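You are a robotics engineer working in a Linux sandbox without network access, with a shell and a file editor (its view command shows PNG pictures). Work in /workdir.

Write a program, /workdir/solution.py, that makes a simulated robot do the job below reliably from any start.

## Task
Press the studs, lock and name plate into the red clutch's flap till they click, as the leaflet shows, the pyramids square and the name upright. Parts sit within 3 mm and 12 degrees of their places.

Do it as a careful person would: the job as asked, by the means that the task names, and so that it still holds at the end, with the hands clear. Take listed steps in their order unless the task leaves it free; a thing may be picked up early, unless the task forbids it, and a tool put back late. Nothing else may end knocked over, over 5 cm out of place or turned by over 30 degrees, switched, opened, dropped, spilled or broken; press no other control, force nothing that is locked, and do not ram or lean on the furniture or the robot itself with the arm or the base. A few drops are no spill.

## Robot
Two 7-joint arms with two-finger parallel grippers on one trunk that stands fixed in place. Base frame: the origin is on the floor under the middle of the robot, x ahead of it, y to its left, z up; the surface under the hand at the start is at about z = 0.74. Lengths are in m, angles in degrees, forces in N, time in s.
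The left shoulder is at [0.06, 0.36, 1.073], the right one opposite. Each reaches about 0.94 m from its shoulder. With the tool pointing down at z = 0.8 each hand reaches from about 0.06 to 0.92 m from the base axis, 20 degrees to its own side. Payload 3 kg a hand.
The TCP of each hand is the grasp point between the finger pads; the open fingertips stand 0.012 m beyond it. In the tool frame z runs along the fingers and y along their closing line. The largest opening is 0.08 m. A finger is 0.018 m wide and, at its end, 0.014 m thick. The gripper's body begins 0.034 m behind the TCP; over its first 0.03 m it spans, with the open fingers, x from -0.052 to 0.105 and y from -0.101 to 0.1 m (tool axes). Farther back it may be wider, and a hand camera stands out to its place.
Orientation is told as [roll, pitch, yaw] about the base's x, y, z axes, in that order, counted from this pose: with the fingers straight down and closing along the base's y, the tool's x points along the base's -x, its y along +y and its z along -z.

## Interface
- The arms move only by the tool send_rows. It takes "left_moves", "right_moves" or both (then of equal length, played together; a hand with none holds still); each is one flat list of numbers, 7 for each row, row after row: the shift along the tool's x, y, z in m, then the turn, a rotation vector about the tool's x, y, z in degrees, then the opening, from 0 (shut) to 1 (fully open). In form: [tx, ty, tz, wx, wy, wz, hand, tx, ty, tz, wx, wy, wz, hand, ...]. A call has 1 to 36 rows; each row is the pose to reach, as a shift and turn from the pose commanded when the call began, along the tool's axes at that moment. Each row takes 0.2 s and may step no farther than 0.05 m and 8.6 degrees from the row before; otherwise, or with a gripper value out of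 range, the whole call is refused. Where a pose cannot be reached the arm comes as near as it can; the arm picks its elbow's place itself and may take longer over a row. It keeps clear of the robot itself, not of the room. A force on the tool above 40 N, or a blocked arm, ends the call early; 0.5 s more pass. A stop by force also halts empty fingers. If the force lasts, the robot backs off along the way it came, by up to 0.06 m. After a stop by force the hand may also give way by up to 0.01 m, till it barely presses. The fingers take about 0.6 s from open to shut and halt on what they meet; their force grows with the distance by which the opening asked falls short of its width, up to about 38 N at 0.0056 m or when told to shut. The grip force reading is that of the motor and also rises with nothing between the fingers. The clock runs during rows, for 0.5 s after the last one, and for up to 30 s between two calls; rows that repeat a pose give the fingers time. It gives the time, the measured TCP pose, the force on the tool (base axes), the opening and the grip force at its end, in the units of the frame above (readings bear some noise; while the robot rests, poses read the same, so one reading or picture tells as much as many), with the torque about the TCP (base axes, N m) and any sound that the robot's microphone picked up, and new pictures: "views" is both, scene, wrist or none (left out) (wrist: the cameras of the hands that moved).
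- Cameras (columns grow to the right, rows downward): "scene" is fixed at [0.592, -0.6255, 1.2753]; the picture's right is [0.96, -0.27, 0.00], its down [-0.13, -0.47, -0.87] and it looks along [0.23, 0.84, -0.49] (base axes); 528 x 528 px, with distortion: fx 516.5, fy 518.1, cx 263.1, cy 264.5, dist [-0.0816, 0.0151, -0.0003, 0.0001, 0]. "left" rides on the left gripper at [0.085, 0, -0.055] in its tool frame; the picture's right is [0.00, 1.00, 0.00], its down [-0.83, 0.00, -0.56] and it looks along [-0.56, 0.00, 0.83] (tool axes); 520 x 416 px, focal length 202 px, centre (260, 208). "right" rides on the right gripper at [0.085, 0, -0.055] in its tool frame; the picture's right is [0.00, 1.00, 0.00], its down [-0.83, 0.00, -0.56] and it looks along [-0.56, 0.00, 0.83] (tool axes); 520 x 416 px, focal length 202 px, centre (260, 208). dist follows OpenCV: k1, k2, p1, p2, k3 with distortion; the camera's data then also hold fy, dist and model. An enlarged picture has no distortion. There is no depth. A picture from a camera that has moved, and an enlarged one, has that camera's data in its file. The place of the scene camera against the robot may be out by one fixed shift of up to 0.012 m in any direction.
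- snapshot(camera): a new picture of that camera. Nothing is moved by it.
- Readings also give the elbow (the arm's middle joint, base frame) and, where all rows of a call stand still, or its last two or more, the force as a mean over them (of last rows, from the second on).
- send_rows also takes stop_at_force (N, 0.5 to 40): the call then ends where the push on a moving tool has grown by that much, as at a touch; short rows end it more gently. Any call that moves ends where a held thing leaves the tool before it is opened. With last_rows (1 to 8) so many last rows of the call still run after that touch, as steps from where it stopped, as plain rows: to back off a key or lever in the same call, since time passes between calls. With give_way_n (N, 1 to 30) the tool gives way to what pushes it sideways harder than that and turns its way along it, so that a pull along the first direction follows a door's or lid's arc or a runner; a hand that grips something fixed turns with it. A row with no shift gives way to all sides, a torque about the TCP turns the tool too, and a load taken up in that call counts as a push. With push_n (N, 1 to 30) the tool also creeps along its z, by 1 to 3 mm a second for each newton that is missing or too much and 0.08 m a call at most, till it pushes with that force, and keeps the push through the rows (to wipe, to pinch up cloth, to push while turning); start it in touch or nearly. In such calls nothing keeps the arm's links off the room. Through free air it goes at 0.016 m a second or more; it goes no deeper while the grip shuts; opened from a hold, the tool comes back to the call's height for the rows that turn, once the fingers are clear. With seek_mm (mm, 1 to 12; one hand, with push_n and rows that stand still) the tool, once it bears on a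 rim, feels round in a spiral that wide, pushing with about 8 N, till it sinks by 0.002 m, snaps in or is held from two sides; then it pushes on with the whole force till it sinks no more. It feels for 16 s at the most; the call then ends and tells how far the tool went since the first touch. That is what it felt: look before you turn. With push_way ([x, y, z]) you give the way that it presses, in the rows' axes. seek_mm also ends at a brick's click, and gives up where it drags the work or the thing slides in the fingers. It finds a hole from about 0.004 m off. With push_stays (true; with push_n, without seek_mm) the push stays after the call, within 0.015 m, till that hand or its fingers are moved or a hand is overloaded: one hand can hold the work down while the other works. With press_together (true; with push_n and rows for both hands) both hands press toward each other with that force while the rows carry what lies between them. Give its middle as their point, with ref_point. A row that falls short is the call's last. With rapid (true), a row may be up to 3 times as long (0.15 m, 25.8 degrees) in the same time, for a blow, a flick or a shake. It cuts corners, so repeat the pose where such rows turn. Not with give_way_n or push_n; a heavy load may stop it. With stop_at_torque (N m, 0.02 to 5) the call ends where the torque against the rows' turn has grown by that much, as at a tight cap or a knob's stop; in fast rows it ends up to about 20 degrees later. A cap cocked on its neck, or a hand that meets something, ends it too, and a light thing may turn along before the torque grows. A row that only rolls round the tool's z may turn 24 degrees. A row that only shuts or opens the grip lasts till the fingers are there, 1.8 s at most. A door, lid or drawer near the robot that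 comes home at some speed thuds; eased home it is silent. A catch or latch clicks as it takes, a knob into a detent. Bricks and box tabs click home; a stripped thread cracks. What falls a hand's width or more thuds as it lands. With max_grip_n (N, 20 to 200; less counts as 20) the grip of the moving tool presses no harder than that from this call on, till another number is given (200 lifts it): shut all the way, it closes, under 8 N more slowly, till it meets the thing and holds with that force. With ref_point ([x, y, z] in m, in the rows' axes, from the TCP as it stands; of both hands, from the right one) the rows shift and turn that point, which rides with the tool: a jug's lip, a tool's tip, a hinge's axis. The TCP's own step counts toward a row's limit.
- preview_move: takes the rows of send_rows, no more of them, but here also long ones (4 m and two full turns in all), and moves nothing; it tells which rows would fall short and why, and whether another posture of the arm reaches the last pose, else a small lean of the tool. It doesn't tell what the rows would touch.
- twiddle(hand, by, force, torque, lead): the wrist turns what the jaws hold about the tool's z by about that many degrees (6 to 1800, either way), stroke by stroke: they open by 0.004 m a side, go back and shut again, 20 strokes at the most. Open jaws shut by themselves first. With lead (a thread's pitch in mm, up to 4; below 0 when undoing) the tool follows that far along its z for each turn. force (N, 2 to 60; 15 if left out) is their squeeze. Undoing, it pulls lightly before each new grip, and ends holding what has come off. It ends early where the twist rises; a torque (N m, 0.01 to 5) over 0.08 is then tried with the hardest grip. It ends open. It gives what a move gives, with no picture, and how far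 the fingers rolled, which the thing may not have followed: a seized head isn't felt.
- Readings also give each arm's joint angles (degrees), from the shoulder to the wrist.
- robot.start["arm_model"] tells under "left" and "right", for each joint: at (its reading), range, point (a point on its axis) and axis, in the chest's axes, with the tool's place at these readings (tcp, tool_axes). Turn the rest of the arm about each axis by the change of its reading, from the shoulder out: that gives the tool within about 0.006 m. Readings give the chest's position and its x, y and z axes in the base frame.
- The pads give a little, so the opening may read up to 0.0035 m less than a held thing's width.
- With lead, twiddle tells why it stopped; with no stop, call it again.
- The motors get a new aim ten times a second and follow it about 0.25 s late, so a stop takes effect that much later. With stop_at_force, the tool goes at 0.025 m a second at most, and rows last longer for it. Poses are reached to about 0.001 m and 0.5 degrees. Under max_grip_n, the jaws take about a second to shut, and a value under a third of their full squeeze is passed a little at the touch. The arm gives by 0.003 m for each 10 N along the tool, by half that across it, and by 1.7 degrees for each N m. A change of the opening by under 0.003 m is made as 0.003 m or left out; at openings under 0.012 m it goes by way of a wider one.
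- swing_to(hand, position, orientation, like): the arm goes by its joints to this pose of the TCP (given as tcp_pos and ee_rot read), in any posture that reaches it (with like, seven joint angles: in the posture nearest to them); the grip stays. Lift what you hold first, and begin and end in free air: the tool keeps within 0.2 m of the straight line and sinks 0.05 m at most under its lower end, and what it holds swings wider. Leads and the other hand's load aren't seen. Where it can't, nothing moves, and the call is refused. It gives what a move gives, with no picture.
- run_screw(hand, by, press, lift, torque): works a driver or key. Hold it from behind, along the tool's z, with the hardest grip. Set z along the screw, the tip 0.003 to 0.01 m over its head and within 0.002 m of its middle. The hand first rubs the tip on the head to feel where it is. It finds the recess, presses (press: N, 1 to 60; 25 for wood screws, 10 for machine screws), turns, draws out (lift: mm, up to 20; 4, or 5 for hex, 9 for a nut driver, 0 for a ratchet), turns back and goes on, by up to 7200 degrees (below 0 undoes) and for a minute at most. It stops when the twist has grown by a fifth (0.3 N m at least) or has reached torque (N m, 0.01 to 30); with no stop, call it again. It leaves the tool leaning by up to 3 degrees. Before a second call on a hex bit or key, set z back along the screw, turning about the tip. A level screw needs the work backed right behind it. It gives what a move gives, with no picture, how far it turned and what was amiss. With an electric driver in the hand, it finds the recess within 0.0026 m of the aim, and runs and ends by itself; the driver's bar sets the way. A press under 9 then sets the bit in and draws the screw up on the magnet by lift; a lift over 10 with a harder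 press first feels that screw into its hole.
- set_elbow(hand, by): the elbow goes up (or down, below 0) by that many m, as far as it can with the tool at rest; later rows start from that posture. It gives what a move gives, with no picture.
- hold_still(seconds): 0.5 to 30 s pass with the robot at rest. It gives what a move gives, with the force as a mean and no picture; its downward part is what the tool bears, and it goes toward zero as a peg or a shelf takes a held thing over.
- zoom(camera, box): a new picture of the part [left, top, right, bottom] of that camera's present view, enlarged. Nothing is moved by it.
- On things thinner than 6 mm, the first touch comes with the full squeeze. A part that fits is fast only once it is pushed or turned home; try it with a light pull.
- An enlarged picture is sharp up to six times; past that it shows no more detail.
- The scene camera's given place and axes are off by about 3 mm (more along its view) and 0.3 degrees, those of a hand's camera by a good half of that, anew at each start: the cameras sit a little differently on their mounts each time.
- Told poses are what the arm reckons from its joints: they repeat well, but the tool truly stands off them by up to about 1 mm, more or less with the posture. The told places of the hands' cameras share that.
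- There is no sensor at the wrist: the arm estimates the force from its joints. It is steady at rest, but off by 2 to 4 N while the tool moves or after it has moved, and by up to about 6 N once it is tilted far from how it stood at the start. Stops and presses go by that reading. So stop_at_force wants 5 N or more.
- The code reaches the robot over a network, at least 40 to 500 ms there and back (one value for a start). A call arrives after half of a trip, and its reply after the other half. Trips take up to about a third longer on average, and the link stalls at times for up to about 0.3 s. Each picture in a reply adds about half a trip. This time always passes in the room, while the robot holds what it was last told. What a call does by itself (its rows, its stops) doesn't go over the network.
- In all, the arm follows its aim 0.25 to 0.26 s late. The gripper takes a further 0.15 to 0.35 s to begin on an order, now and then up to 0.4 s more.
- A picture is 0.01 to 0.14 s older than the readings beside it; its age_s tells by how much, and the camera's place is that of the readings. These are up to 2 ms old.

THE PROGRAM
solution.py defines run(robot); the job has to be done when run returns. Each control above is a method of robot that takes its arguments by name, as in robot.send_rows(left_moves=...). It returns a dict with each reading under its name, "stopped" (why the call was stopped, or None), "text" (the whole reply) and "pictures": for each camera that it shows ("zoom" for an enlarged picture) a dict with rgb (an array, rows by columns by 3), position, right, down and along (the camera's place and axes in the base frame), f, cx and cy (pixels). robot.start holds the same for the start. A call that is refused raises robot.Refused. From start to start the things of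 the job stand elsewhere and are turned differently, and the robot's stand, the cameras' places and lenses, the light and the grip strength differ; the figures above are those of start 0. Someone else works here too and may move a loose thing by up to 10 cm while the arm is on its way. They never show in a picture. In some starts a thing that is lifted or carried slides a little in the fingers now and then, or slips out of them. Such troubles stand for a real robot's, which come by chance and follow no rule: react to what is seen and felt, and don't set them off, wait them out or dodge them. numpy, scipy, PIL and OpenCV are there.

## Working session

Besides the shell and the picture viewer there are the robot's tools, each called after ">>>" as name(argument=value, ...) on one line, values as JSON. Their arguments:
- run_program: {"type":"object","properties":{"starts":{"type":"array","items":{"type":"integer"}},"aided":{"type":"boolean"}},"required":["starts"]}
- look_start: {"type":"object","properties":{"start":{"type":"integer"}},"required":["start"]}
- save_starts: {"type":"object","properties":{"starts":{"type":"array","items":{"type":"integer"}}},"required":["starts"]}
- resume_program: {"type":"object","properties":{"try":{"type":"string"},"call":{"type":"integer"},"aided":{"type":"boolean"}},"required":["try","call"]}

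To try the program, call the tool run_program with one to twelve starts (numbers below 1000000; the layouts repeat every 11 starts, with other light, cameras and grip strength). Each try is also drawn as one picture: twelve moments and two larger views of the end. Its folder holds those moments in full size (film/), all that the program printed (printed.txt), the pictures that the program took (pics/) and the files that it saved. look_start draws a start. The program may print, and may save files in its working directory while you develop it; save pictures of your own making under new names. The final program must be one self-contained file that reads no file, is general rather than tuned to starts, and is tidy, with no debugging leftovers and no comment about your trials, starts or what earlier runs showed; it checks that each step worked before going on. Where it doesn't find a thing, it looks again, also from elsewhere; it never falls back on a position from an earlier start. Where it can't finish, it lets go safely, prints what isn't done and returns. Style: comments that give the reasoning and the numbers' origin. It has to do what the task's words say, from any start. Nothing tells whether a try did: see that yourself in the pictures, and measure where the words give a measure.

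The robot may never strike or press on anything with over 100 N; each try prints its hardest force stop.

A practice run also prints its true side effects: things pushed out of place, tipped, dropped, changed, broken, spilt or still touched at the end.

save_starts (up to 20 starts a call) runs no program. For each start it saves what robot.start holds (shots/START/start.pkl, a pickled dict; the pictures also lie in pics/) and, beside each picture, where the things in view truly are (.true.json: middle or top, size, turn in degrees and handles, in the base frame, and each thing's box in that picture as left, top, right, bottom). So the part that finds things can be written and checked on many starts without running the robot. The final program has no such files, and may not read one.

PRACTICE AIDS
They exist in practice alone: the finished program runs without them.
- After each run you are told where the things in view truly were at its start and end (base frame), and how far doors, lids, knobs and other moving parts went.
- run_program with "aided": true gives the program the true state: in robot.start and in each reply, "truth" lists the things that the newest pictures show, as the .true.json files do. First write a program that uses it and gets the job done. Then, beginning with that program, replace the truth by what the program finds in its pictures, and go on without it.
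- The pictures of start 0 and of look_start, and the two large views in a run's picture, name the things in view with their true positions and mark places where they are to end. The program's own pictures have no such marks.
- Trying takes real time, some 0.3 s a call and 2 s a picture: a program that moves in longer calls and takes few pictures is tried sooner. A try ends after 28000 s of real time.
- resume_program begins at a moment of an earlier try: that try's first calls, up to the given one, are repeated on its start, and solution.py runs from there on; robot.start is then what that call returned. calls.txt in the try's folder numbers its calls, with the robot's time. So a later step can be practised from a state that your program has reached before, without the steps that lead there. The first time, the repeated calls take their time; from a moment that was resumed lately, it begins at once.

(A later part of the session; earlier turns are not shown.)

>>> resume_program(try="runs/014_start6", call=183, aided=true)

```text
start 6: the program ran to its end; ended at 459 s after 111 calls; force stops 0; side effects: none; picture: runs/018_start6/film.png
truly, at the start (base frame, m): pyramid stud middle [0.771, 0.426, 0.767], turned -90.0 degrees; pyramid stud middle [0.771, 0.38, 0.767], turned -90.0 degrees; pyramid stud middle [0.771, 0.334, 0.767], turned -90.0 degrees; pyramid stud middle [0.771, 0.288, 0.767], turned -90.0 degrees; dome stud middle [0.771, -0.044, 0.767], turned -90.0 degrees; dome stud middle [0.771, -0.09, 0.767], turned -90.0 degrees; dome stud middle [0.771, -0.136, 0.767], turned -90.0 degrees; dome stud middle [0.771, -0.182, 0.767], turned -90.0 degrees; cone stud middle [0.851, 0.393, 0.768], turned -90.0 degrees; cone stud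 middle [0.851, 0.347, 0.768], turned -90.0 degrees; cone stud middle [0.851, 0.301, 0.768], turned -90.0 degrees; turn lock middle [0.851, -0.067, 0.77], turned -90.0 degrees; name plate middle [0.851, -0.153, 0.764], turned -90.0 degrees
truly, at the end (base frame, m): pyramid stud middle [0.795, 0.174, 0.797], turned -79.0 degrees; pyramid stud middle [0.765, 0.233, 0.759], turned -85.0 degrees; pyramid stud middle [0.791, 0.189, 0.797], turned -94.0 degrees; pyramid stud middle [0.771, 0.265, 0.759], turned -90.0 degrees; dome stud middle [0.751, -0.097, 0.76], turned 80.0 degrees; dome stud middle [0.771, -0.136, 0.767], turned -90.0 degrees; dome stud middle [0.771, -0.182, 0.767], turned -37.0 degrees; cone stud middle [0.822, 0.26, 0.762], turned -90.0 degrees; cone stud middle [0.83, 0.297, 0.759], turned 71.0 degrees; cone stud middle [0.791, 0.24, 0.759], turned 91.0 degrees; turn lock middle [0.85, -0.064, 0.775], turned -90.0 degrees; name plate middle [0.783, 0.102, 0.796], turned -90.0 degrees; box clutch middle [0.786, 0.122, 0.771], turned -90.0 degrees; clutch board middle [0.826, 0.122, 0.752], turned -90.0 degrees; studded clutch leaflet middle [1.091, 0.046, 0.873], turned -91.0 degrees
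```

>>> resume_program(try="runs/014_start4", call=182, aided=true)

```text
start 4: the program ran to its end; ended at 343 s after 111 calls; force stops 0; side effects: none; picture: runs/019_start4/film.png
truly, at the start (base frame, m): pyramid stud middle [0.771, 0.276, 0.767], turned -90.0 degrees; pyramid stud middle [0.771, 0.23, 0.767], turned -90.0 degrees; pyramid stud middle [0.771, 0.184, 0.767], turned -90.0 degrees; pyramid stud middle [0.771, 0.138, 0.767], turned -90.0 degrees; dome stud middle [0.771, -0.194, 0.767], turned -90.0 degrees; dome stud middle [0.771, -0.24, 0.767], turned -90.0 degrees; dome stud middle [0.771, -0.286, 0.767], turned -90.0 degrees; dome stud middle [0.771, -0.332, 0.767], turned -90.0 degrees; cone stud middle [0.851, 0.243, 0.768], turned -90.0 degrees; cone stud middle [0.851, 0.197, 0.768], turned -90.0 degrees; cone stud middle [0.851, 0.151, 0.768], turned -90.0 degrees; turn lock middle [0.851, -0.217, 0.77], turned -90.0 degrees; name plate middle [0.851, -0.303, 0.764], turned -90.0 degrees; box clutch middle [0.786, -0.028, 0.771], turned -90.0 degrees; clutch board middle [0.826, -0.028, 0.752], turned -90.0 degrees
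truly, at the end (base frame, m): pyramid stud middle [0.769, 0.195, 0.773], turned -90.0 degrees; pyramid stud middle [0.772, 0.226, 0.773], turned -90.0 degrees; pyramid stud middle [0.839, 0.137, 0.759], turned -90.0 degrees; pyramid stud middle [0.776, 0.06, 0.799], turned -90.0 degrees; cone stud middle [0.803, 0.222, 0.759], turned -74.0 degrees; cone stud middle [0.789, 0.15, 0.759], turned 101.0 degrees; box clutch middle [0.786, -0.028, 0.771], turned -90.0 degrees; clutch board middle [0.826, -0.028, 0.752], turned -90.0 degrees; studded clutch leaflet middle [1.092, -0.027, 0.873], turned -87.0 degrees
truly, parts that move: parcel scale switch turns from -7 (shut) to 7 (open) degrees: -7 at the start, -7 to -7 on the way, -7 at the end
```

>>> resume_program(try="runs/014_start9", call=185, aided=true)

```text
start 9: the program ran to its end; ended at 352 s after 111 calls; force stops 0; side effects: none; picture: runs/020_start9/film.png
truly, at the start (base frame, m): pyramid stud middle [0.771, 0.326, 0.767], turned -90.0 degrees; pyramid stud middle [0.771, 0.28, 0.767], turned -90.0 degrees; pyramid stud middle [0.771, 0.234, 0.767], turned -90.0 degrees; pyramid stud middle [0.771, 0.188, 0.767], turned -90.0 degrees; dome stud middle [0.771, -0.144, 0.767], turned -90.0 degrees; dome stud middle [0.771, -0.19, 0.767], turned -90.0 degrees; dome stud middle [0.771, -0.236, 0.767], turned -90.0 degrees; dome stud middle [0.771, -0.282, 0.767], turned -90.0 degrees; cone stud middle [0.851, 0.293, 0.768], turned -90.0 degrees; cone stud middle [0.851, 0.247, 0.768], turned -90.0 degrees; cone stud middle [0.851, 0.201, 0.768], turned -90.0 degrees; turn lock middle [0.851, -0.167, 0.77], turned -90.0 degrees; name plate middle [0.851, -0.253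, 0.764], turned -90.0 degrees; box clutch middle [0.786, 0.022, 0.771], turned -90.0 degrees
truly, at the end (base frame, m): pyramid stud middle [0.788, 0.171, 0.761], turned -91.0 degrees; pyramid stud middle [0.774, 0.261, 0.773], turned -90.0 degrees; pyramid stud middle [0.788, 0.068, 0.798], turned 90.0 degrees; dome stud middle [0.754, -0.088, 0.761], turned -118.0 degrees; dome stud middle [0.769, -0.091, 0.761], turned 33.0 degrees; dome stud middle [0.771, -0.231, 0.773], turned -90.0 degrees; dome stud middle [0.771, -0.254, 0.773], turned -90.0 degrees; cone stud middle [0.836, 0.216, 0.762], turned -90.0 degrees; cone stud middle [0.825, 0.18, 0.759], turned 68.0 degrees; cone stud middle [0.87, 0.206, 0.759], turned -93.0 degrees; turn lock middle [0.789, -0.003, 0.801], turned -90.0 degrees; name plate middle [0.825, -0.181, 0.757], turned -90.0 degrees; box clutch middle [0.786, 0.022, 0.771], turned -90.0 degrees; clutch board middle [0.826, 0.022, 0.752], turned -90.0 degrees; studded clutch leaflet middle [1.077, -0.019, 0.873], turned -89.0 degrees
```

```bash
cd /workdir && ls && cat build.sh && cat p1_kit.py p2_vision.py
```

```text
__pycache__
all.pkl
base.py
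build.sh
cal0.py
cal1.py
cal2.py
devtail.py
exp1.py
exp2.py
exp3.py
exp4.py
exp5.py
exp6.py
exp7.py
exp8.py
mont.py
p1_kit.py
p2_vision.py
p3_arm.py
p4_plan.py
p5_job.py
pics
runs
shots
solution.py
st1.py
start0
t1.py
t2.py
tools.py
v
#!/bin/bash
# build.sh dev -> solution.py with logging; build.sh -> the clean program
cd /workdir
if [ "$1" = dev ]; then cat p[1-9]_*.py devtail.py > solution.py; else cat p[1-9]_*.py | grep -v '# DEV$' > solution.py; fi
python3 -m py_compile solution.py && wc -l solution.py
"""Press the studs, the lock and the name plate into the flap of the red clutch.

The board lies at the edge of the arms' reach, so the hands work leaning forward, turned half
round: that puts each hand camera on the far side, looking almost straight down on the work.
Units are m, degrees and N, in the base frame unless told otherwise.
"""
import itertools
from dataclasses import dataclass

import cv2
import numpy as np
from scipy.ndimage import map_coordinates
from scipy.optimize import least_squares, minimize
from scipy.spatial.transform import Rotation

MM = 0.001
UP = np.array([0.0, 0.0, 1.0])


class Trouble(Exception):
    """A step did not work out."""


def turn(axis, degrees):
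    return Rotation.from_euler(axis, degrees, degrees=True).as_matrix()


def wrap(degrees, period=360.0):
    return (degrees + period / 2) % period - period / 2


def toward(heading):
    return turn("z", heading)[:, 0]


def bearing(vector):
    return np.degrees(np.arctan2(vector[1], vector[0]))


def apart(a, b):
    """Distance in plan."""
    return np.hypot(a[0] - b[0], a[1] - b[1])


# ---------------------------------------------------------------------------------- the kit
# Sizes are measured from close pictures. A part's frame has its origin in the middle of its
# underside, z up, y along its length and x toward the top of the lettering.

PIN = 6 * MM              # length of the pins
SHOULDER = 5 * MM         # every part has upright sides this high, which is where it is gripped
HOLE = 4.2 * MM           # width of the flap's holes
CLUTCH = (0.120, 0.200)   # the clutch in plan
FLAP_SHIFT = 9 * MM       # the holes' middle lies this much nearer the hinge than the clutch's
FLAP_OVER_RAIL = 26.5 * MM
FLAP_OVER_MAT = 39 * MM
FLAP_OVER_TABLE = 51 * MM
TABLE = 0.74              # the robot's data sheet; only the first look relies on it


def slab(half_x, half_y, radius, z):
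    """Points round a level rectangle with rounded corners (a circle, if they meet). In mm."""
    a = np.linspace(0, 2 * np.pi, 32, endpoint=False) + np.pi / 32
    x = np.sign(np.cos(a)) * (half_x - radius) + radius * np.cos(a)
    y = np.sign(np.sin(a)) * (half_y - radius) + radius * np.sin(a)
    return np.column_stack([x, y, np.full(len(a), z)]) * MM


def ring(radius, z):
    return slab(radius, radius, radius, z)


@dataclass(eq=False)
class Kind:
    name: str
    colour: str
    half: tuple         # half sizes in plan, along x and y
    corner: float       # corner radius in plan
    height: float
    repeat: float       # the smallest turn after which it looks the same; 0 if round
    press: float        # force that snaps it home, with a margin
    face: np.ndarray    # points whose hull is the outline that shows in a picture
    places: list        # where the leaflet has it, from the holes' middle (x toward the hinge)
    pins: tuple = (0.0,)


# The leaflet's steps 2 to 6, in its order. Studs snap at about 15 N, two pins at about 25 N.
# Upright gold sides mirror their surroundings, so only the upper faces count as outline.
CONE = Kind("cone stud", "black", (7 * MM, 7 * MM), 7 * MM, 13 * MM, 0, 22,
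            np.vstack([ring(7, 0), ring(7, 5), ring(1.6, 13)]),
            [(0, y * MM) for y in (63.5, 0, -63.5)])
NAME = Kind("name plate", "gold", (8 * MM, 26 * MM), 2 * MM, 5 * MM, 360, 30,
            slab(7.8, 26, 2, 5), [(31 * MM, 0)], (-14 * MM, 14 * MM))
LOCK = Kind("turn lock", "gold", (12 * MM, 21 * MM), 5 * MM, 17 * MM, 180, 30,
            slab(11.8, 21, 5, 5), [(-31 * MM, 0)], (-14 * MM, 14 * MM))
DOME = Kind("dome stud", "silver", (7.5 * MM, 7.5 * MM), 7.5 * MM, 11 * MM, 0, 22,
            np.vstack([ring(7.5, 0)] + [ring(7.5 * np.cos(a), 5 + 6 * np.sin(a))
                                        for a in np.linspace(0, 1.5, 7)]),
            [(x * MM, y * MM) for x in (31, -31) for y in (47, -47)])
PYRAMID = Kind("pyramid stud", "gold", (7 * MM, 7 * MM), 0.0, 11 * MM, 90, 22,
               np.vstack([slab(7, 7, 0.1, 5), slab(1.2, 1.2, 0.1, 11)]),
               [(x * MM, y * MM) for x in (31, -31) for y in (80, -80)])
STEPS = [CONE, NAME, LOCK, DOME, PYRAMID]
HOLES = np.array([(x, y + pin, 0) for kind in STEPS for x, y in kind.places for pin in kind.pins])


@dataclass(eq=False)
class Pose:
    p: np.ndarray
    R: np.ndarray

    def __call__(self, points):
        return np.asarray(points, float) @ self.R.T + self.p

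    def __mul__(self, other):
        return Pose(self(other.p), self.R @ other.R)

    def inverse(self):
        return Pose(-self.R.T @ self.p, self.R.T)

    def moved(self, shift):
        return Pose(self.p + shift, self.R)

    @property
    def yaw(self):
        return bearing(self.R[:, 1]) - 90


def level(point, yaw=0.0):
    return Pose(np.array(point, float), turn("z", yaw))


@dataclass(eq=False)
class Part:
    kind: Kind
    pose: Pose
    home: bool = False


@dataclass(eq=False)
class Place:
    kind: Kind
    on_flap: Pose
    part: Part = None


# ----------------------------------------------------------------------------------- seeing

# Edges of the fingers' camera side (tool frame, mm; y from the pad's face), measured in close
# pictures: finger, then the two ends as (y, z). The brighter side is on the right of each as
# the picture shows it.
FINGER_EDGES = [(-1, (9.8, 9.1), (9.8, -4.8)), (1, (9.5, -4.8), (9.6, 9.4)),
                (-1, (14.8, -4.9), (14.8, 8.8)), (1, (14.5, 7.9), (14.6, -4.8)),
                (-1, (14.4, 9.8), (10.3, 9.9)), (1, (10.0, 10.1), (13.9, 10.2)),
                (-1, (8.0, -5.3), (1.0, -5.3)), (1, (0.8, -5.2), (7.8, -5.2))]
FINGER_SIDE = 8.8


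def finger_blocks(opening):
    """Corners of boxes round the fingers' ends and shanks, in the tool's frame."""
    boxes = [((-9, 9), (0, 14.8), (-5.5, 11)), ((-10.5, 10.5), (8, 28), (-40, -5))]
    return [np.array(list(itertools.product(*box))) * [MM, side * MM, MM] + [0, side * opening / 2, 0]
            for side in (-1, 1) for box in boxes]


def climb(score, spans, counts):
    """The arguments within about +-spans that score best: a grid, then a simplex search."""
    spans = np.array(spans, float)
    grid = itertools.product(*[np.linspace(-1, 1, n) if n > 1 else [0.0] for n in counts])
    best = np.array(max(grid, key=lambda x: score(np.array(x) * spans)))
    simplex = best + np.vstack([np.zeros(len(spans)), np.diag(1.0 / np.array(counts))])
    found = minimize(lambda x: -score(x * spans), best, method="Nelder-Mead",
                     bounds=[(-1.6, 2.1)] * len(spans),
                     options={"initial_simplex": simplex, "xatol": 0.01, "fatol": np.inf})
    return found.x * spans, -found.fun


def disc(width):
    return cv2.getStructuringElement(cv2.MORPH_ELLIPSE, (int(width) | 1,) * 2)


def blobs(mask):
    """The outlines of a mask's connected pieces."""
    return cv2.findContours(mask.astype(np.uint8), cv2.RETR_EXTERNAL, cv2.CHAIN_APPROX_NONE)[0]


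class Picture:
    """A hand camera's picture, with the tool's pose and the camera's pose on the tool."""

    def __init__(self, shot, tool, mount, opening):
        self.rgb = cv2.GaussianBlur(shot["rgb"].astype(np.float32), (0, 0), 0.8)
        self.f, self.centre = shot["f"], np.array([shot["cx"], shot["cy"]])
        self.tool, self.camera, self.opening = tool, tool * mount, opening
        self.clear = np.ones(self.rgb.shape[:2], np.float32)    # 0 where the hand hides the scene
        body = np.array(list(itertools.product((-0.03, 0.02), (-0.1, 0.1), (-0.036, -0.04))))
        for block in finger_blocks(opening) + [body]:
            corners = self.project(tool(block)).round().astype(np.int32)
            cv2.fillConvexPoly(self.clear, cv2.convexHull(corners), 0)
        self.clear = cv2.erode(self.clear, disc(2 * MM * self.scale(tool.p)))

    def project(self, points):
        q = (points - self.camera.p) @ self.camera.R
        return self.centre + self.f * q[..., :2] / q[..., 2:]

    def scale(self, point):
        """Pixels a metre at a point."""
        return self.f / ((point - self.camera.p) @ self.camera.R[:, 2])

    def on_level(self, pixels, z):
        q = (np.asarray(pixels, float) - self.centre) / self.f
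        rays = np.concatenate([q, np.ones_like(q[..., :1])], -1) @ self.camera.R.T
        return self.camera.p + rays * (z - self.camera.p[2]) / rays[..., 2:]

    @staticmethod
    def sample(image, pixels):
        return map_coordinates(image, [pixels[..., 1] - 0.5, pixels[..., 0] - 0.5], order=1)

    def shows(self, points):
        return self.sample(self.clear, self.project(np.atleast_2d(points))) > 0.99

    def mask(self, colour):
        """Ratios of the channels, which hold in any light: gold has a third as much blue as
        green and the wooden rails two thirds; the leather has over three times more red."""
        r, g, b = self.rgb.transpose(2, 0, 1) + 4
        most, least = self.rgb.max(2) + 4, self.rgb.min(2) + 4
        usual = np.median(most)
        found = {"red": lambda: r > 2.2 * g,
                 "gold": lambda: (g > 2.1 * b) & (r > g) & (r < 1.9 * g) & (g > 0.3 * usual),
                 "black": lambda: most < 0.3 * usual,
                 "silver": lambda: (least > 0.8 * most) & (least > usual)}[colour]()
        return (found & (self.clear > 0)).astype(np.uint8)

    def layers(self, colour):
        """Images that step down across the outline of a part of this colour."""
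        r, g, b = self.rgb.transpose(2, 0, 1)
        if colour == "gold":
            return [np.sqrt(np.clip(np.minimum(r, 1.35 * g) - 1.9 * b, 0, None) + 5)]
        if colour == "black":
            most = self.rgb.max(2)
            return [-np.sqrt(np.minimum(most, 0.5 * np.median(most)))]
        return [np.sqrt(channel) for channel in (r, g, b)]

    def outline(self, points, count=72):
        """Evenly spread pixels on the hull of the points, and their outward normals."""
        hull = cv2.convexHull(self.project(points).astype(np.float32))[:, 0]
        hull = np.vstack([hull, hull[:1]])
        way = np.r_[0, np.cumsum(np.linalg.norm(np.diff(hull, axis=0), axis=1))]
        at = np.linspace(0, way[-1], count, endpoint=False)
        pixels = np.column_stack([np.interp(at, way, hull[:, k]) for k in (0, 1)])
        along = np.roll(pixels, -1, 0) - np.roll(pixels, 1, 0)
        return pixels, along[:, ::-1] * [1, -1] / np.linalg.norm(along, axis=1)[:, None]

    def contrast(self, layers, points):
        """How well the hull of the points runs along an edge, where the hand doesn't hide it.
        A narrow step places the edge; a wide one draws the search toward it."""
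        pixels, normals = self.outline(points)
        across = np.array([0.25, 0.8])[:, None, None] * MM * self.scale(points[0]) * normals
        steps = np.array([self.sample(image, pixels - across) - self.sample(image, pixels + across)
                          for image in layers])
        # A mirror-like part may be brighter or darker than what is behind it: any step counts.
        steps = steps[0] if len(layers) == 1 else np.sqrt(np.linalg.norm(steps, axis=0))
        seen = self.sample(self.clear, pixels)
        return (steps.mean(0) * seen).sum() / (seen.sum() + 8)

    def filled(self, kind, pose):
        """The share of a part's outline that has its colour, if it is at this pose."""
        inside = np.zeros(self.clear.shape, np.uint8)
        cv2.fillConvexPoly(inside, self.outline(pose(kind.face))[0].round().astype(np.int32), 1)
        return (self.mask(kind.colour) * inside).sum() / max((self.clear * inside).sum(), 1.0)


def camera_shift(picture):
    """How far the camera sits from its told place on the tool, from its view of the fingers.
    The jaws' opening is the yardstick for the distance."""
    grey = np.sqrt(picture.rgb.mean(2))
    edges = np.array([np.linspace([FINGER_SIDE, side * a[0], a[1]], [FINGER_SIDE, side * b[0], b[1]], 12)
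                      * MM + [0, side * picture.opening / 2, 0] for side, a, b in FINGER_EDGES])
    ends = picture.project(picture.tool(edges[:, [0, -1]]))
    along = ends[:, 1] - ends[:, 0]
    right = (along[:, ::-1] * [-1, 1] / np.linalg.norm(along, axis=1)[:, None])[:, None]
    across = np.array([0.3, 0.3, 0.9])[:, None, None, None] * MM * picture.scale(picture.tool.p) * right

    def score(shift):
        pixels = picture.project(picture.tool(edges - shift))
        return (picture.sample(grey, pixels + across) - picture.sample(grey, pixels - across)).mean()

    return climb(score, [6 * MM] * 3, [13] * 3)


def find_clutch(picture, z):
    """The largest red patch as (area, pose), x across the clutch; None if there is none."""
    best = None
    for blob in blobs(cv2.morphologyEx(picture.mask("red"), cv2.MORPH_OPEN, disc(5))):
        plan = picture.on_level(blob[:, 0] + 0.5, z)[:, :2].astype(np.float32)
        area = cv2.contourArea(plan)
        # A third of the clutch is more than any red drawing on the leaflet.
        if area > CLUTCH[0] * CLUTCH[1] / 3 and (best is None or area > best[0]):
            middle, (a, b), angle = cv2.minAreaRect(plan)
            best = area, level([*middle, z], wrap(angle + 90 * (a > b), 180))
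    return best


def find_holes(picture, z):
    """Pixels of the dark round spots of a hole's size that have leather all round them."""
    red = picture.rgb[..., 0]
    width = HOLE * picture.scale(np.array([*picture.tool.p[:2], z]))
    leather = cv2.morphologyEx(red, cv2.MORPH_CLOSE, np.ones((int(2.2 * width) | 1,) * 2))
    around, found = picture.mask("red").astype(np.float32), []
    for blob in blobs(red < 0.55 * leather):
        moments = cv2.moments(blob)
        if moments["m00"] < 4:
            continue
        pixel = np.array([moments["m10"], moments["m01"]]) / moments["m00"] + 0.5
        point = picture.on_level(pixel, z)
        reach = np.linalg.norm(picture.on_level(blob[:, 0] + 0.5, z) - point, axis=1)
        if (0.3 * HOLE < reach.mean() < 0.65 * HOLE and reach.std() < 0.15 * reach.mean()
                and picture.sample(around, picture.project(point + ring(3.5, 0))).mean() > 0.8):
            found.append(pixel)
    return np.array(found).reshape(-1, 2)


def fit_flap(picture, guess, leeway):
    """The flap's pose from the holes in view, and the indices of those holes.

    The holes are 28 mm or more apart, so each seen hole is tried as each hole near it and the
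    shift that explains the most wins. What few holes leave open stays as guessed."""
    pixels = find_holes(picture, guess.p[2])
    if not len(pixels):
        return guess, []
    offsets = picture.on_level(pixels, guess.p[2])[:, None] - guess(HOLES)[None]
    shifts = [s for s in offsets.reshape(-1, 3) if np.linalg.norm(s) < leeway]
    if not shifts:
        return guess, []

    def misses(shift):
        return np.linalg.norm(offsets - shift, axis=2)

    shift = min(shifts, key=lambda s: np.minimum(misses(s).min(1), 9 * MM).sum() + 0.1 * np.linalg.norm(s))
    index, good = misses(shift).argmin(1), misses(shift).min(1) < 9 * MM

    def posed(x):
        return level(guess.p + x[:3] * MM, guess.yaw + x[3])

    def errors(x):
        seen = picture.project(posed(x)(HOLES[index[good]])) - pixels[good]
        return np.r_[seen.ravel() / picture.scale(guess.p) / MM, 0.05 * x[2], 0.1 * x[3]]

    x = least_squares(errors, np.r_[shift / MM, 0], loss="soft_l1", f_scale=0.5).x
    return posed(x), list(index[good])


def fit_standing(picture, kind, guess, leeway=3 * MM):
    """The pose of an upright part near the guess, at the guess's height."""
    layers = picture.layers(kind.colour)

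    def posed(x):
        return level(guess.p + [x[0], x[1], 0], guess.yaw + (x[2] if kind.repeat else 0))

    count = 2 * int(round(leeway / MM)) + 1
    x, _ = climb(lambda x: picture.contrast(layers, posed(x)(kind.face)),
                 [leeway, leeway, 6], [count, count, 3 if kind.repeat else 1])
    return posed(x)


def reads_upright(picture, pose):
    """Whether the name plate's lettering matches its pose better than the other way round."""
    x, y = np.meshgrid(np.linspace(4.2, -4.2, 24), np.linspace(23.8, -23.8, 144), indexing="ij")
    field = pose(np.stack([x * MM, y * MM, np.full(x.shape, SHOULDER)], -1))
    seen = -picture.sample(picture.rgb[..., 0], picture.project(field))
    text = cv2.putText(np.zeros((80, 480), np.uint8), "MORVESKO", (10, 65), cv2.FONT_HERSHEY_SIMPLEX, 2, 255, 7)
    left, top, width, height = cv2.boundingRect(text)
    text = cv2.resize(text[top:top + height, left:left + width], x.shape[::-1]).astype(np.float32)
    text = cv2.GaussianBlur(text, (0, 0), 2.5)
    return ((seen - seen.mean()) * (text - text[::-1, ::-1])).sum() > 0


def find_parts(picture, z):
    """The upright parts whose undersides are at this height, told apart by colour and size."""
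    found = []
    pixel = MM * picture.scale(picture.on_level(np.array(picture.clear.shape[::-1]) / 2, z))
    for colour in ("black", "gold", "silver"):
        mask = cv2.morphologyEx(picture.mask(colour), cv2.MORPH_CLOSE, disc(2.5 * pixel))
        mask = cv2.drawContours(mask, blobs(mask), -1, 1, cv2.FILLED)
        for blob in blobs(cv2.morphologyEx(mask, cv2.MORPH_OPEN, disc(6 * pixel))):
            plan = picture.on_level(blob[:, 0] + 0.5, z + SHOULDER)[:, :2].astype(np.float32)
            middle, (a, b), angle = cv2.minAreaRect(plan)
            for kind in STEPS:
                sizes = np.sort([a, b]) - 2 * np.array(kind.half)
                if kind.colour != colour or sizes.min() < -6 * MM or sizes.max() > 5 * MM:
                    continue
                yaw = wrap(angle + 90 * (a > b), min(kind.repeat, 180)) if kind.repeat else 0
                pose = fit_standing(picture, kind, level([*middle, z], yaw), 4 * MM)
                if kind is NAME and not reads_upright(picture, pose):
                    pose = level(pose.p, pose.yaw + 180)
                if picture.shows(pose(kind.face)).all():
                    found.append(Part(kind, pose))
    return found
```

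```bash
cd /workdir && cat p3_arm.py p4_plan.py
```

```text
# ------------------------------------------------------------------------------------ hands

FULL = 0.08                             # the largest opening
TOE = np.array([-9 * MM, 0, 12 * MM])   # the pads' lowest corner when the hand leans
DOWN_VIEW = 34                          # at this lean the camera looks straight down
TOUCH = 5                               # the least force that the moving arm can tell


def lean(heading, tilt):
    """Tool axes with the fingers leaning toward the heading and the camera on that side."""
    return turn("z", heading) @ turn("y", -tilt) @ np.diag([1.0, -1.0, -1.0])


def steps_between(start, end, pace):
    """Poses of the rows from start to end: pace m and 8 degrees apart at the most."""
    change = start.inverse() * end
    spin = Rotation.from_matrix(change.R).as_rotvec(degrees=True)
    count = int(np.ceil(max(1, np.linalg.norm(change.p) / pace, np.linalg.norm(spin) / 8)))
    return [start * Pose(change.p * k / count, Rotation.from_rotvec(spin * k / count, degrees=True).as_matrix())
            for k in range(1, count + 1)]


class Hand:
    """One arm. Rows count from the commanded pose, which no reading tells: `aim` tracks it."""

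    def __init__(self, robot, name):
        self.robot, self.name, self.side = robot, name, 1 if name == "left" else -1
        self.shoulder = np.add(robot.start["chest position"], robot.start["arm_model"][name]["point"][0])
        self.offset = np.zeros(3)       # what the told TCP lacks, as found by touch
        self.note(robot.start)
        self.aim, self.gap = self.tool, FULL
        self.lens = robot.start["pictures"][name]
        axes = np.column_stack([self.lens[axis] for axis in ("right", "down", "along")])
        self.mount = self.tool.inverse() * Pose(self.lens["position"], Rotation.from_matrix(axes).as_matrix())

    def note(self, reply):
        angles = Rotation.from_euler("xyz", reply[self.name + "_ee_rot"], degrees=True)
        self.tool = Pose(self.offset + reply[self.name + "_tcp_pos"], angles.as_matrix() @ np.diag([-1.0, 1.0, -1.0]))
        self.opening, self.stopped = reply[self.name + "_opening"], reply["stopped"]
        self.clicked = any(line.startswith("heard") and ("snap" in line or "click" in line)
                           for line in reply["text"].splitlines())

    def send(self, poses, **options):
        """Play rows through these poses; False if something stopped them."""
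        for first in range(0, len(poses), 36):
            chunk, rows = poses[first:first + 36], []
            for pose in chunk:
                change = self.aim.inverse() * pose
                rows += [*change.p, *Rotation.from_matrix(change.R).as_rotvec(degrees=True), self.gap / FULL]
            self.note(self.robot.send_rows(**{self.name + "_moves": [float(v) for v in rows]}, **options))
            self.aim = self.tool if self.stopped else chunk[-1]
            if self.stopped:
                return False
        return True

    def glide(self, *poses, pace=0.04):
        """Through free air by way of the poses, and make sure of arriving."""
        for _ in range(3):
            rows = []
            for pose in poses:      # the arm lags by a row, so a repeated row keeps each corner
                rows += steps_between(rows[-1] if rows else self.aim, pose, pace) + [pose]
            if not self.send(rows):
                raise Trouble(f"the {self.name} hand was stopped: {self.stopped}")
            # Friction leaves the tool half a millimetre off at random; more than that means
            # that `aim` has drifted from the commanded pose.
            miss = np.linalg.norm(self.tool.p - self.aim.p)
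            self.aim = steps_between(self.aim, self.tool, np.inf)[-1] if miss > 2 * MM else self.halfway()
            if miss <= 2 * MM:
                return
            poses = poses[-1:]
        raise Trouble(f"the {self.name} hand does not get to {poses[0].p.round(3)}")

    def halfway(self):
        spin = Rotation.from_matrix(self.tool.R @ self.aim.R.T).as_rotvec()
        return Pose((self.aim.p + self.tool.p) / 2, Rotation.from_rotvec(spin / 2).as_matrix() @ self.aim.R)

    def travel(self, pose, height):
        """Up to this height if need be, across, and down to the pose."""
        over = [end.moved(UP * (height - end.p[2])) for end in (self.aim, pose) if end.p[2] < height - MM]
        self.glide(*over, pose)

    def feel(self, pose, force, pace=2 * MM):
        """Slowly toward the pose; True if it met this force on the way."""
        return not self.send(steps_between(self.aim, pose, pace), stop_at_force=force)

    def grip(self, gap):
        self.gap = gap
        self.send([self.aim])

    def look(self, point=None, width=None):
        """A picture: the whole view, or enlarged to show this width round a point."""
        if point is None:
            shot = self.robot.snapshot(camera=self.name)["pictures"][self.name]
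        else:
            x, y, depth = (self.tool * self.mount).inverse()(point)
            size = np.array(self.lens["rgb"].shape[1::-1])
            half = size / 2 * min(1, self.lens["f"] * width / depth / size[0])
            middle = np.clip(self.lens["f"] * np.array([x, y]) / depth + [self.lens["cx"], self.lens["cy"]],
                             half, size - half)
            box = [float(v) for v in np.r_[middle - half, middle + half]]
            shot = self.robot.zoom(camera=self.name, box=box)["pictures"]["zoom"]
        return Picture(shot, self.tool, self.mount, self.opening)

    def calibrate(self):
        """The camera is up to 2 mm from where it is told to be: as much as a hole is wide."""
        shift, _ = camera_shift(self.look(self.tool.p, 0.13))
        self.mount = self.mount.moved(shift)

    def correct(self, shift):
        self.offset, self.tool, self.aim = self.offset + shift, self.tool.moved(shift), self.aim.moved(shift)

    def reaches(self, pose):
        """The arm's model: the wrist lies 0.207 m back along the tool and 0.088 m off its axis,
        and within 0.719 m of the shoulder, less a reserve for pressing. The last joint ends
        35 degrees inward of the arm's direction."""
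        along, out = pose.R[:, 2], pose.p - self.shoulder
        across = out - (out @ along) * along
        wrist = out - 0.207 * along - 0.088 * across / np.linalg.norm(across)
        outward = self.side * wrap(bearing(pose.R[:, 0]) - bearing(out))
        return np.linalg.norm(wrist) < 0.711 and -35 <= outward <= 65


# --------------------------------------------------------------------------------- planning

# More lean reaches farther, but leaves less of the pads on a part's 5 mm shoulder.
TILTS = (20, 23, 26, 29, 32)
WIDE, NARROW = 8 * MM, 3.5 * MM     # opening beyond a part's width: on a rail, and on the flap


def grip_pose(kind, seat, heading, tilt):
    """The tool's pose for a part that stands at seat. The pads' lowest corner stays 1.5 mm over
    what the part stands on, and just behind its middle, so that they meet the shoulder."""
    R = lean(heading, tilt)
    return Pose(seat + 1.5 * MM * UP - (len(kind.pins) + 1) * MM * toward(heading) - R @ TOE, R)


def hand_points(gap):
    """Points on the fingertips and on the underside of the gripper's body, in the tool's frame."""
    def grid(*axes):
        return np.array(list(itertools.product(*axes))) * MM

    tip = grid(np.linspace(-9, 9, 7), gap / 2 / MM + np.linspace(0, 14.8, 5), (12, 6, 0))
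    return np.vstack([tip, tip * [1, -1, 1], grid((-30, -15, 0, 15, 30), np.linspace(-101, 101, 25), [-34]),
                      grid([-52], np.linspace(-30, 30, 7), [-34])])


def clearance(points, blocks):
    """The least distance of points from blocks, each (pose, half sizes, corner radius, height)."""
    least = np.inf
    for pose, half, corner, height in blocks:
        local = pose.inverse()(points)
        beside = np.linalg.norm(np.maximum(np.abs(local[:, :2]) - half + corner, 0), axis=1) - corner
        least = min(least, np.hypot(np.maximum(beside, 0), np.maximum(local[:, 2] - height, 0)).min())
    return least


@dataclass(eq=False)
class Leg:
    """One hand's carry of a part to a place. Headings count from the yaw of each."""
    hand: Hand
    tilt: float
    take: float
    give: float
    place: Place
    cost: float


class Planner:
    """Finds which hand takes which part where, and how it has to be held."""

    def __init__(self, hands, flap, parts, places):
        self.hands, self.flap, self.parts, self.places = hands, flap, parts, places
        self.known = {}

    def stances(self, kind, site, hand, tilt):
        """{heading: cost} of the grips that work at a site, which is a part or a place."""
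        if (site, hand, tilt) in self.known:
            return self.known[site, hand, tilt]
        seat = site.pose if isinstance(site, Part) else self.flap * site.on_flap
        blocks = [(part.pose, part.kind.half, part.kind.corner, part.kind.height) for part in self.parts
                  if 5 * MM < apart(part.pose.p, seat.p) < 0.15]
        on_flap = seat.p[2] > self.flap.p[2] - 5 * MM
        if not on_flap:
            blocks.append((self.flap * level([-FLAP_SHIFT, 0, 0]), np.array(CLUTCH) / 2, 0, 0))
        points, found = hand_points(2 * kind.half[1] + (NARROW if on_flap else WIDE)), {}
        for heading in range(-180, 180, {0: 5, 90: 90}.get(kind.repeat, 180)):
            tool = grip_pose(kind, seat.p, seat.yaw + heading, tilt)
            if hand.reaches(tool) and (room := clearance(tool(points), blocks)) > 1.2 * MM:
                askew = wrap(seat.yaw + heading - bearing(seat.p - hand.shoulder))
                found[heading] = max(0, 4 - room / MM) + (askew / 40) ** 2
        self.known[site, hand, tilt] = found
        return found

    def leg(self, kind, start, place):
        """The best single carry, or None. The lean is the same at both ends: the pins stay upright."""
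        legs = []
        for hand, tilt in itertools.product(self.hands, TILTS):
            takes, gives = (self.stances(kind, site, hand, tilt) for site in (start, place))
            legs += [Leg(hand, tilt, take, give, place, 6 + ((tilt - 20) / 3) ** 2 + takes[take] + gives[give])
                     for take in takes for give in gives if not kind.repeat or (take - give) % kind.repeat == 0]
        return min(legs, key=lambda leg: leg.cost, default=None)

    def routes(self, part, place):
        """Straight there, or by way of free holes where the other hand takes the part over."""
        yield [self.leg(part.kind, part, place)]
        for stop in self.places:
            if stop is not place and not stop.part and (stop.kind is part.kind or len(stop.kind.pins) > 1
                                                        and stop.kind.pins == part.kind.pins):
                yield [self.leg(part.kind, part, stop), self.leg(part.kind, stop, place)]

    def next_route(self, kind):
        """(part, legs) for the hardest open place, while the easy ones can still serve as stops."""
        def cost(choice):
            return sum(leg.cost for leg in choice[1])

        best = []
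        for place in self.places:
            if place.kind is kind and not (place.part and place.part.home):
                parts = [part for part in self.parts if part.kind is kind and not part.home
                         and place.part in (None, part)]
                choices = [(part, legs) for part in parts for legs in self.routes(part, place) if all(legs)]
                best += sorted(choices, key=cost)[:1]
        if not best:
            raise Trouble(f"no {kind.name} can be brought to its place")
        return max(best, key=cost)
```

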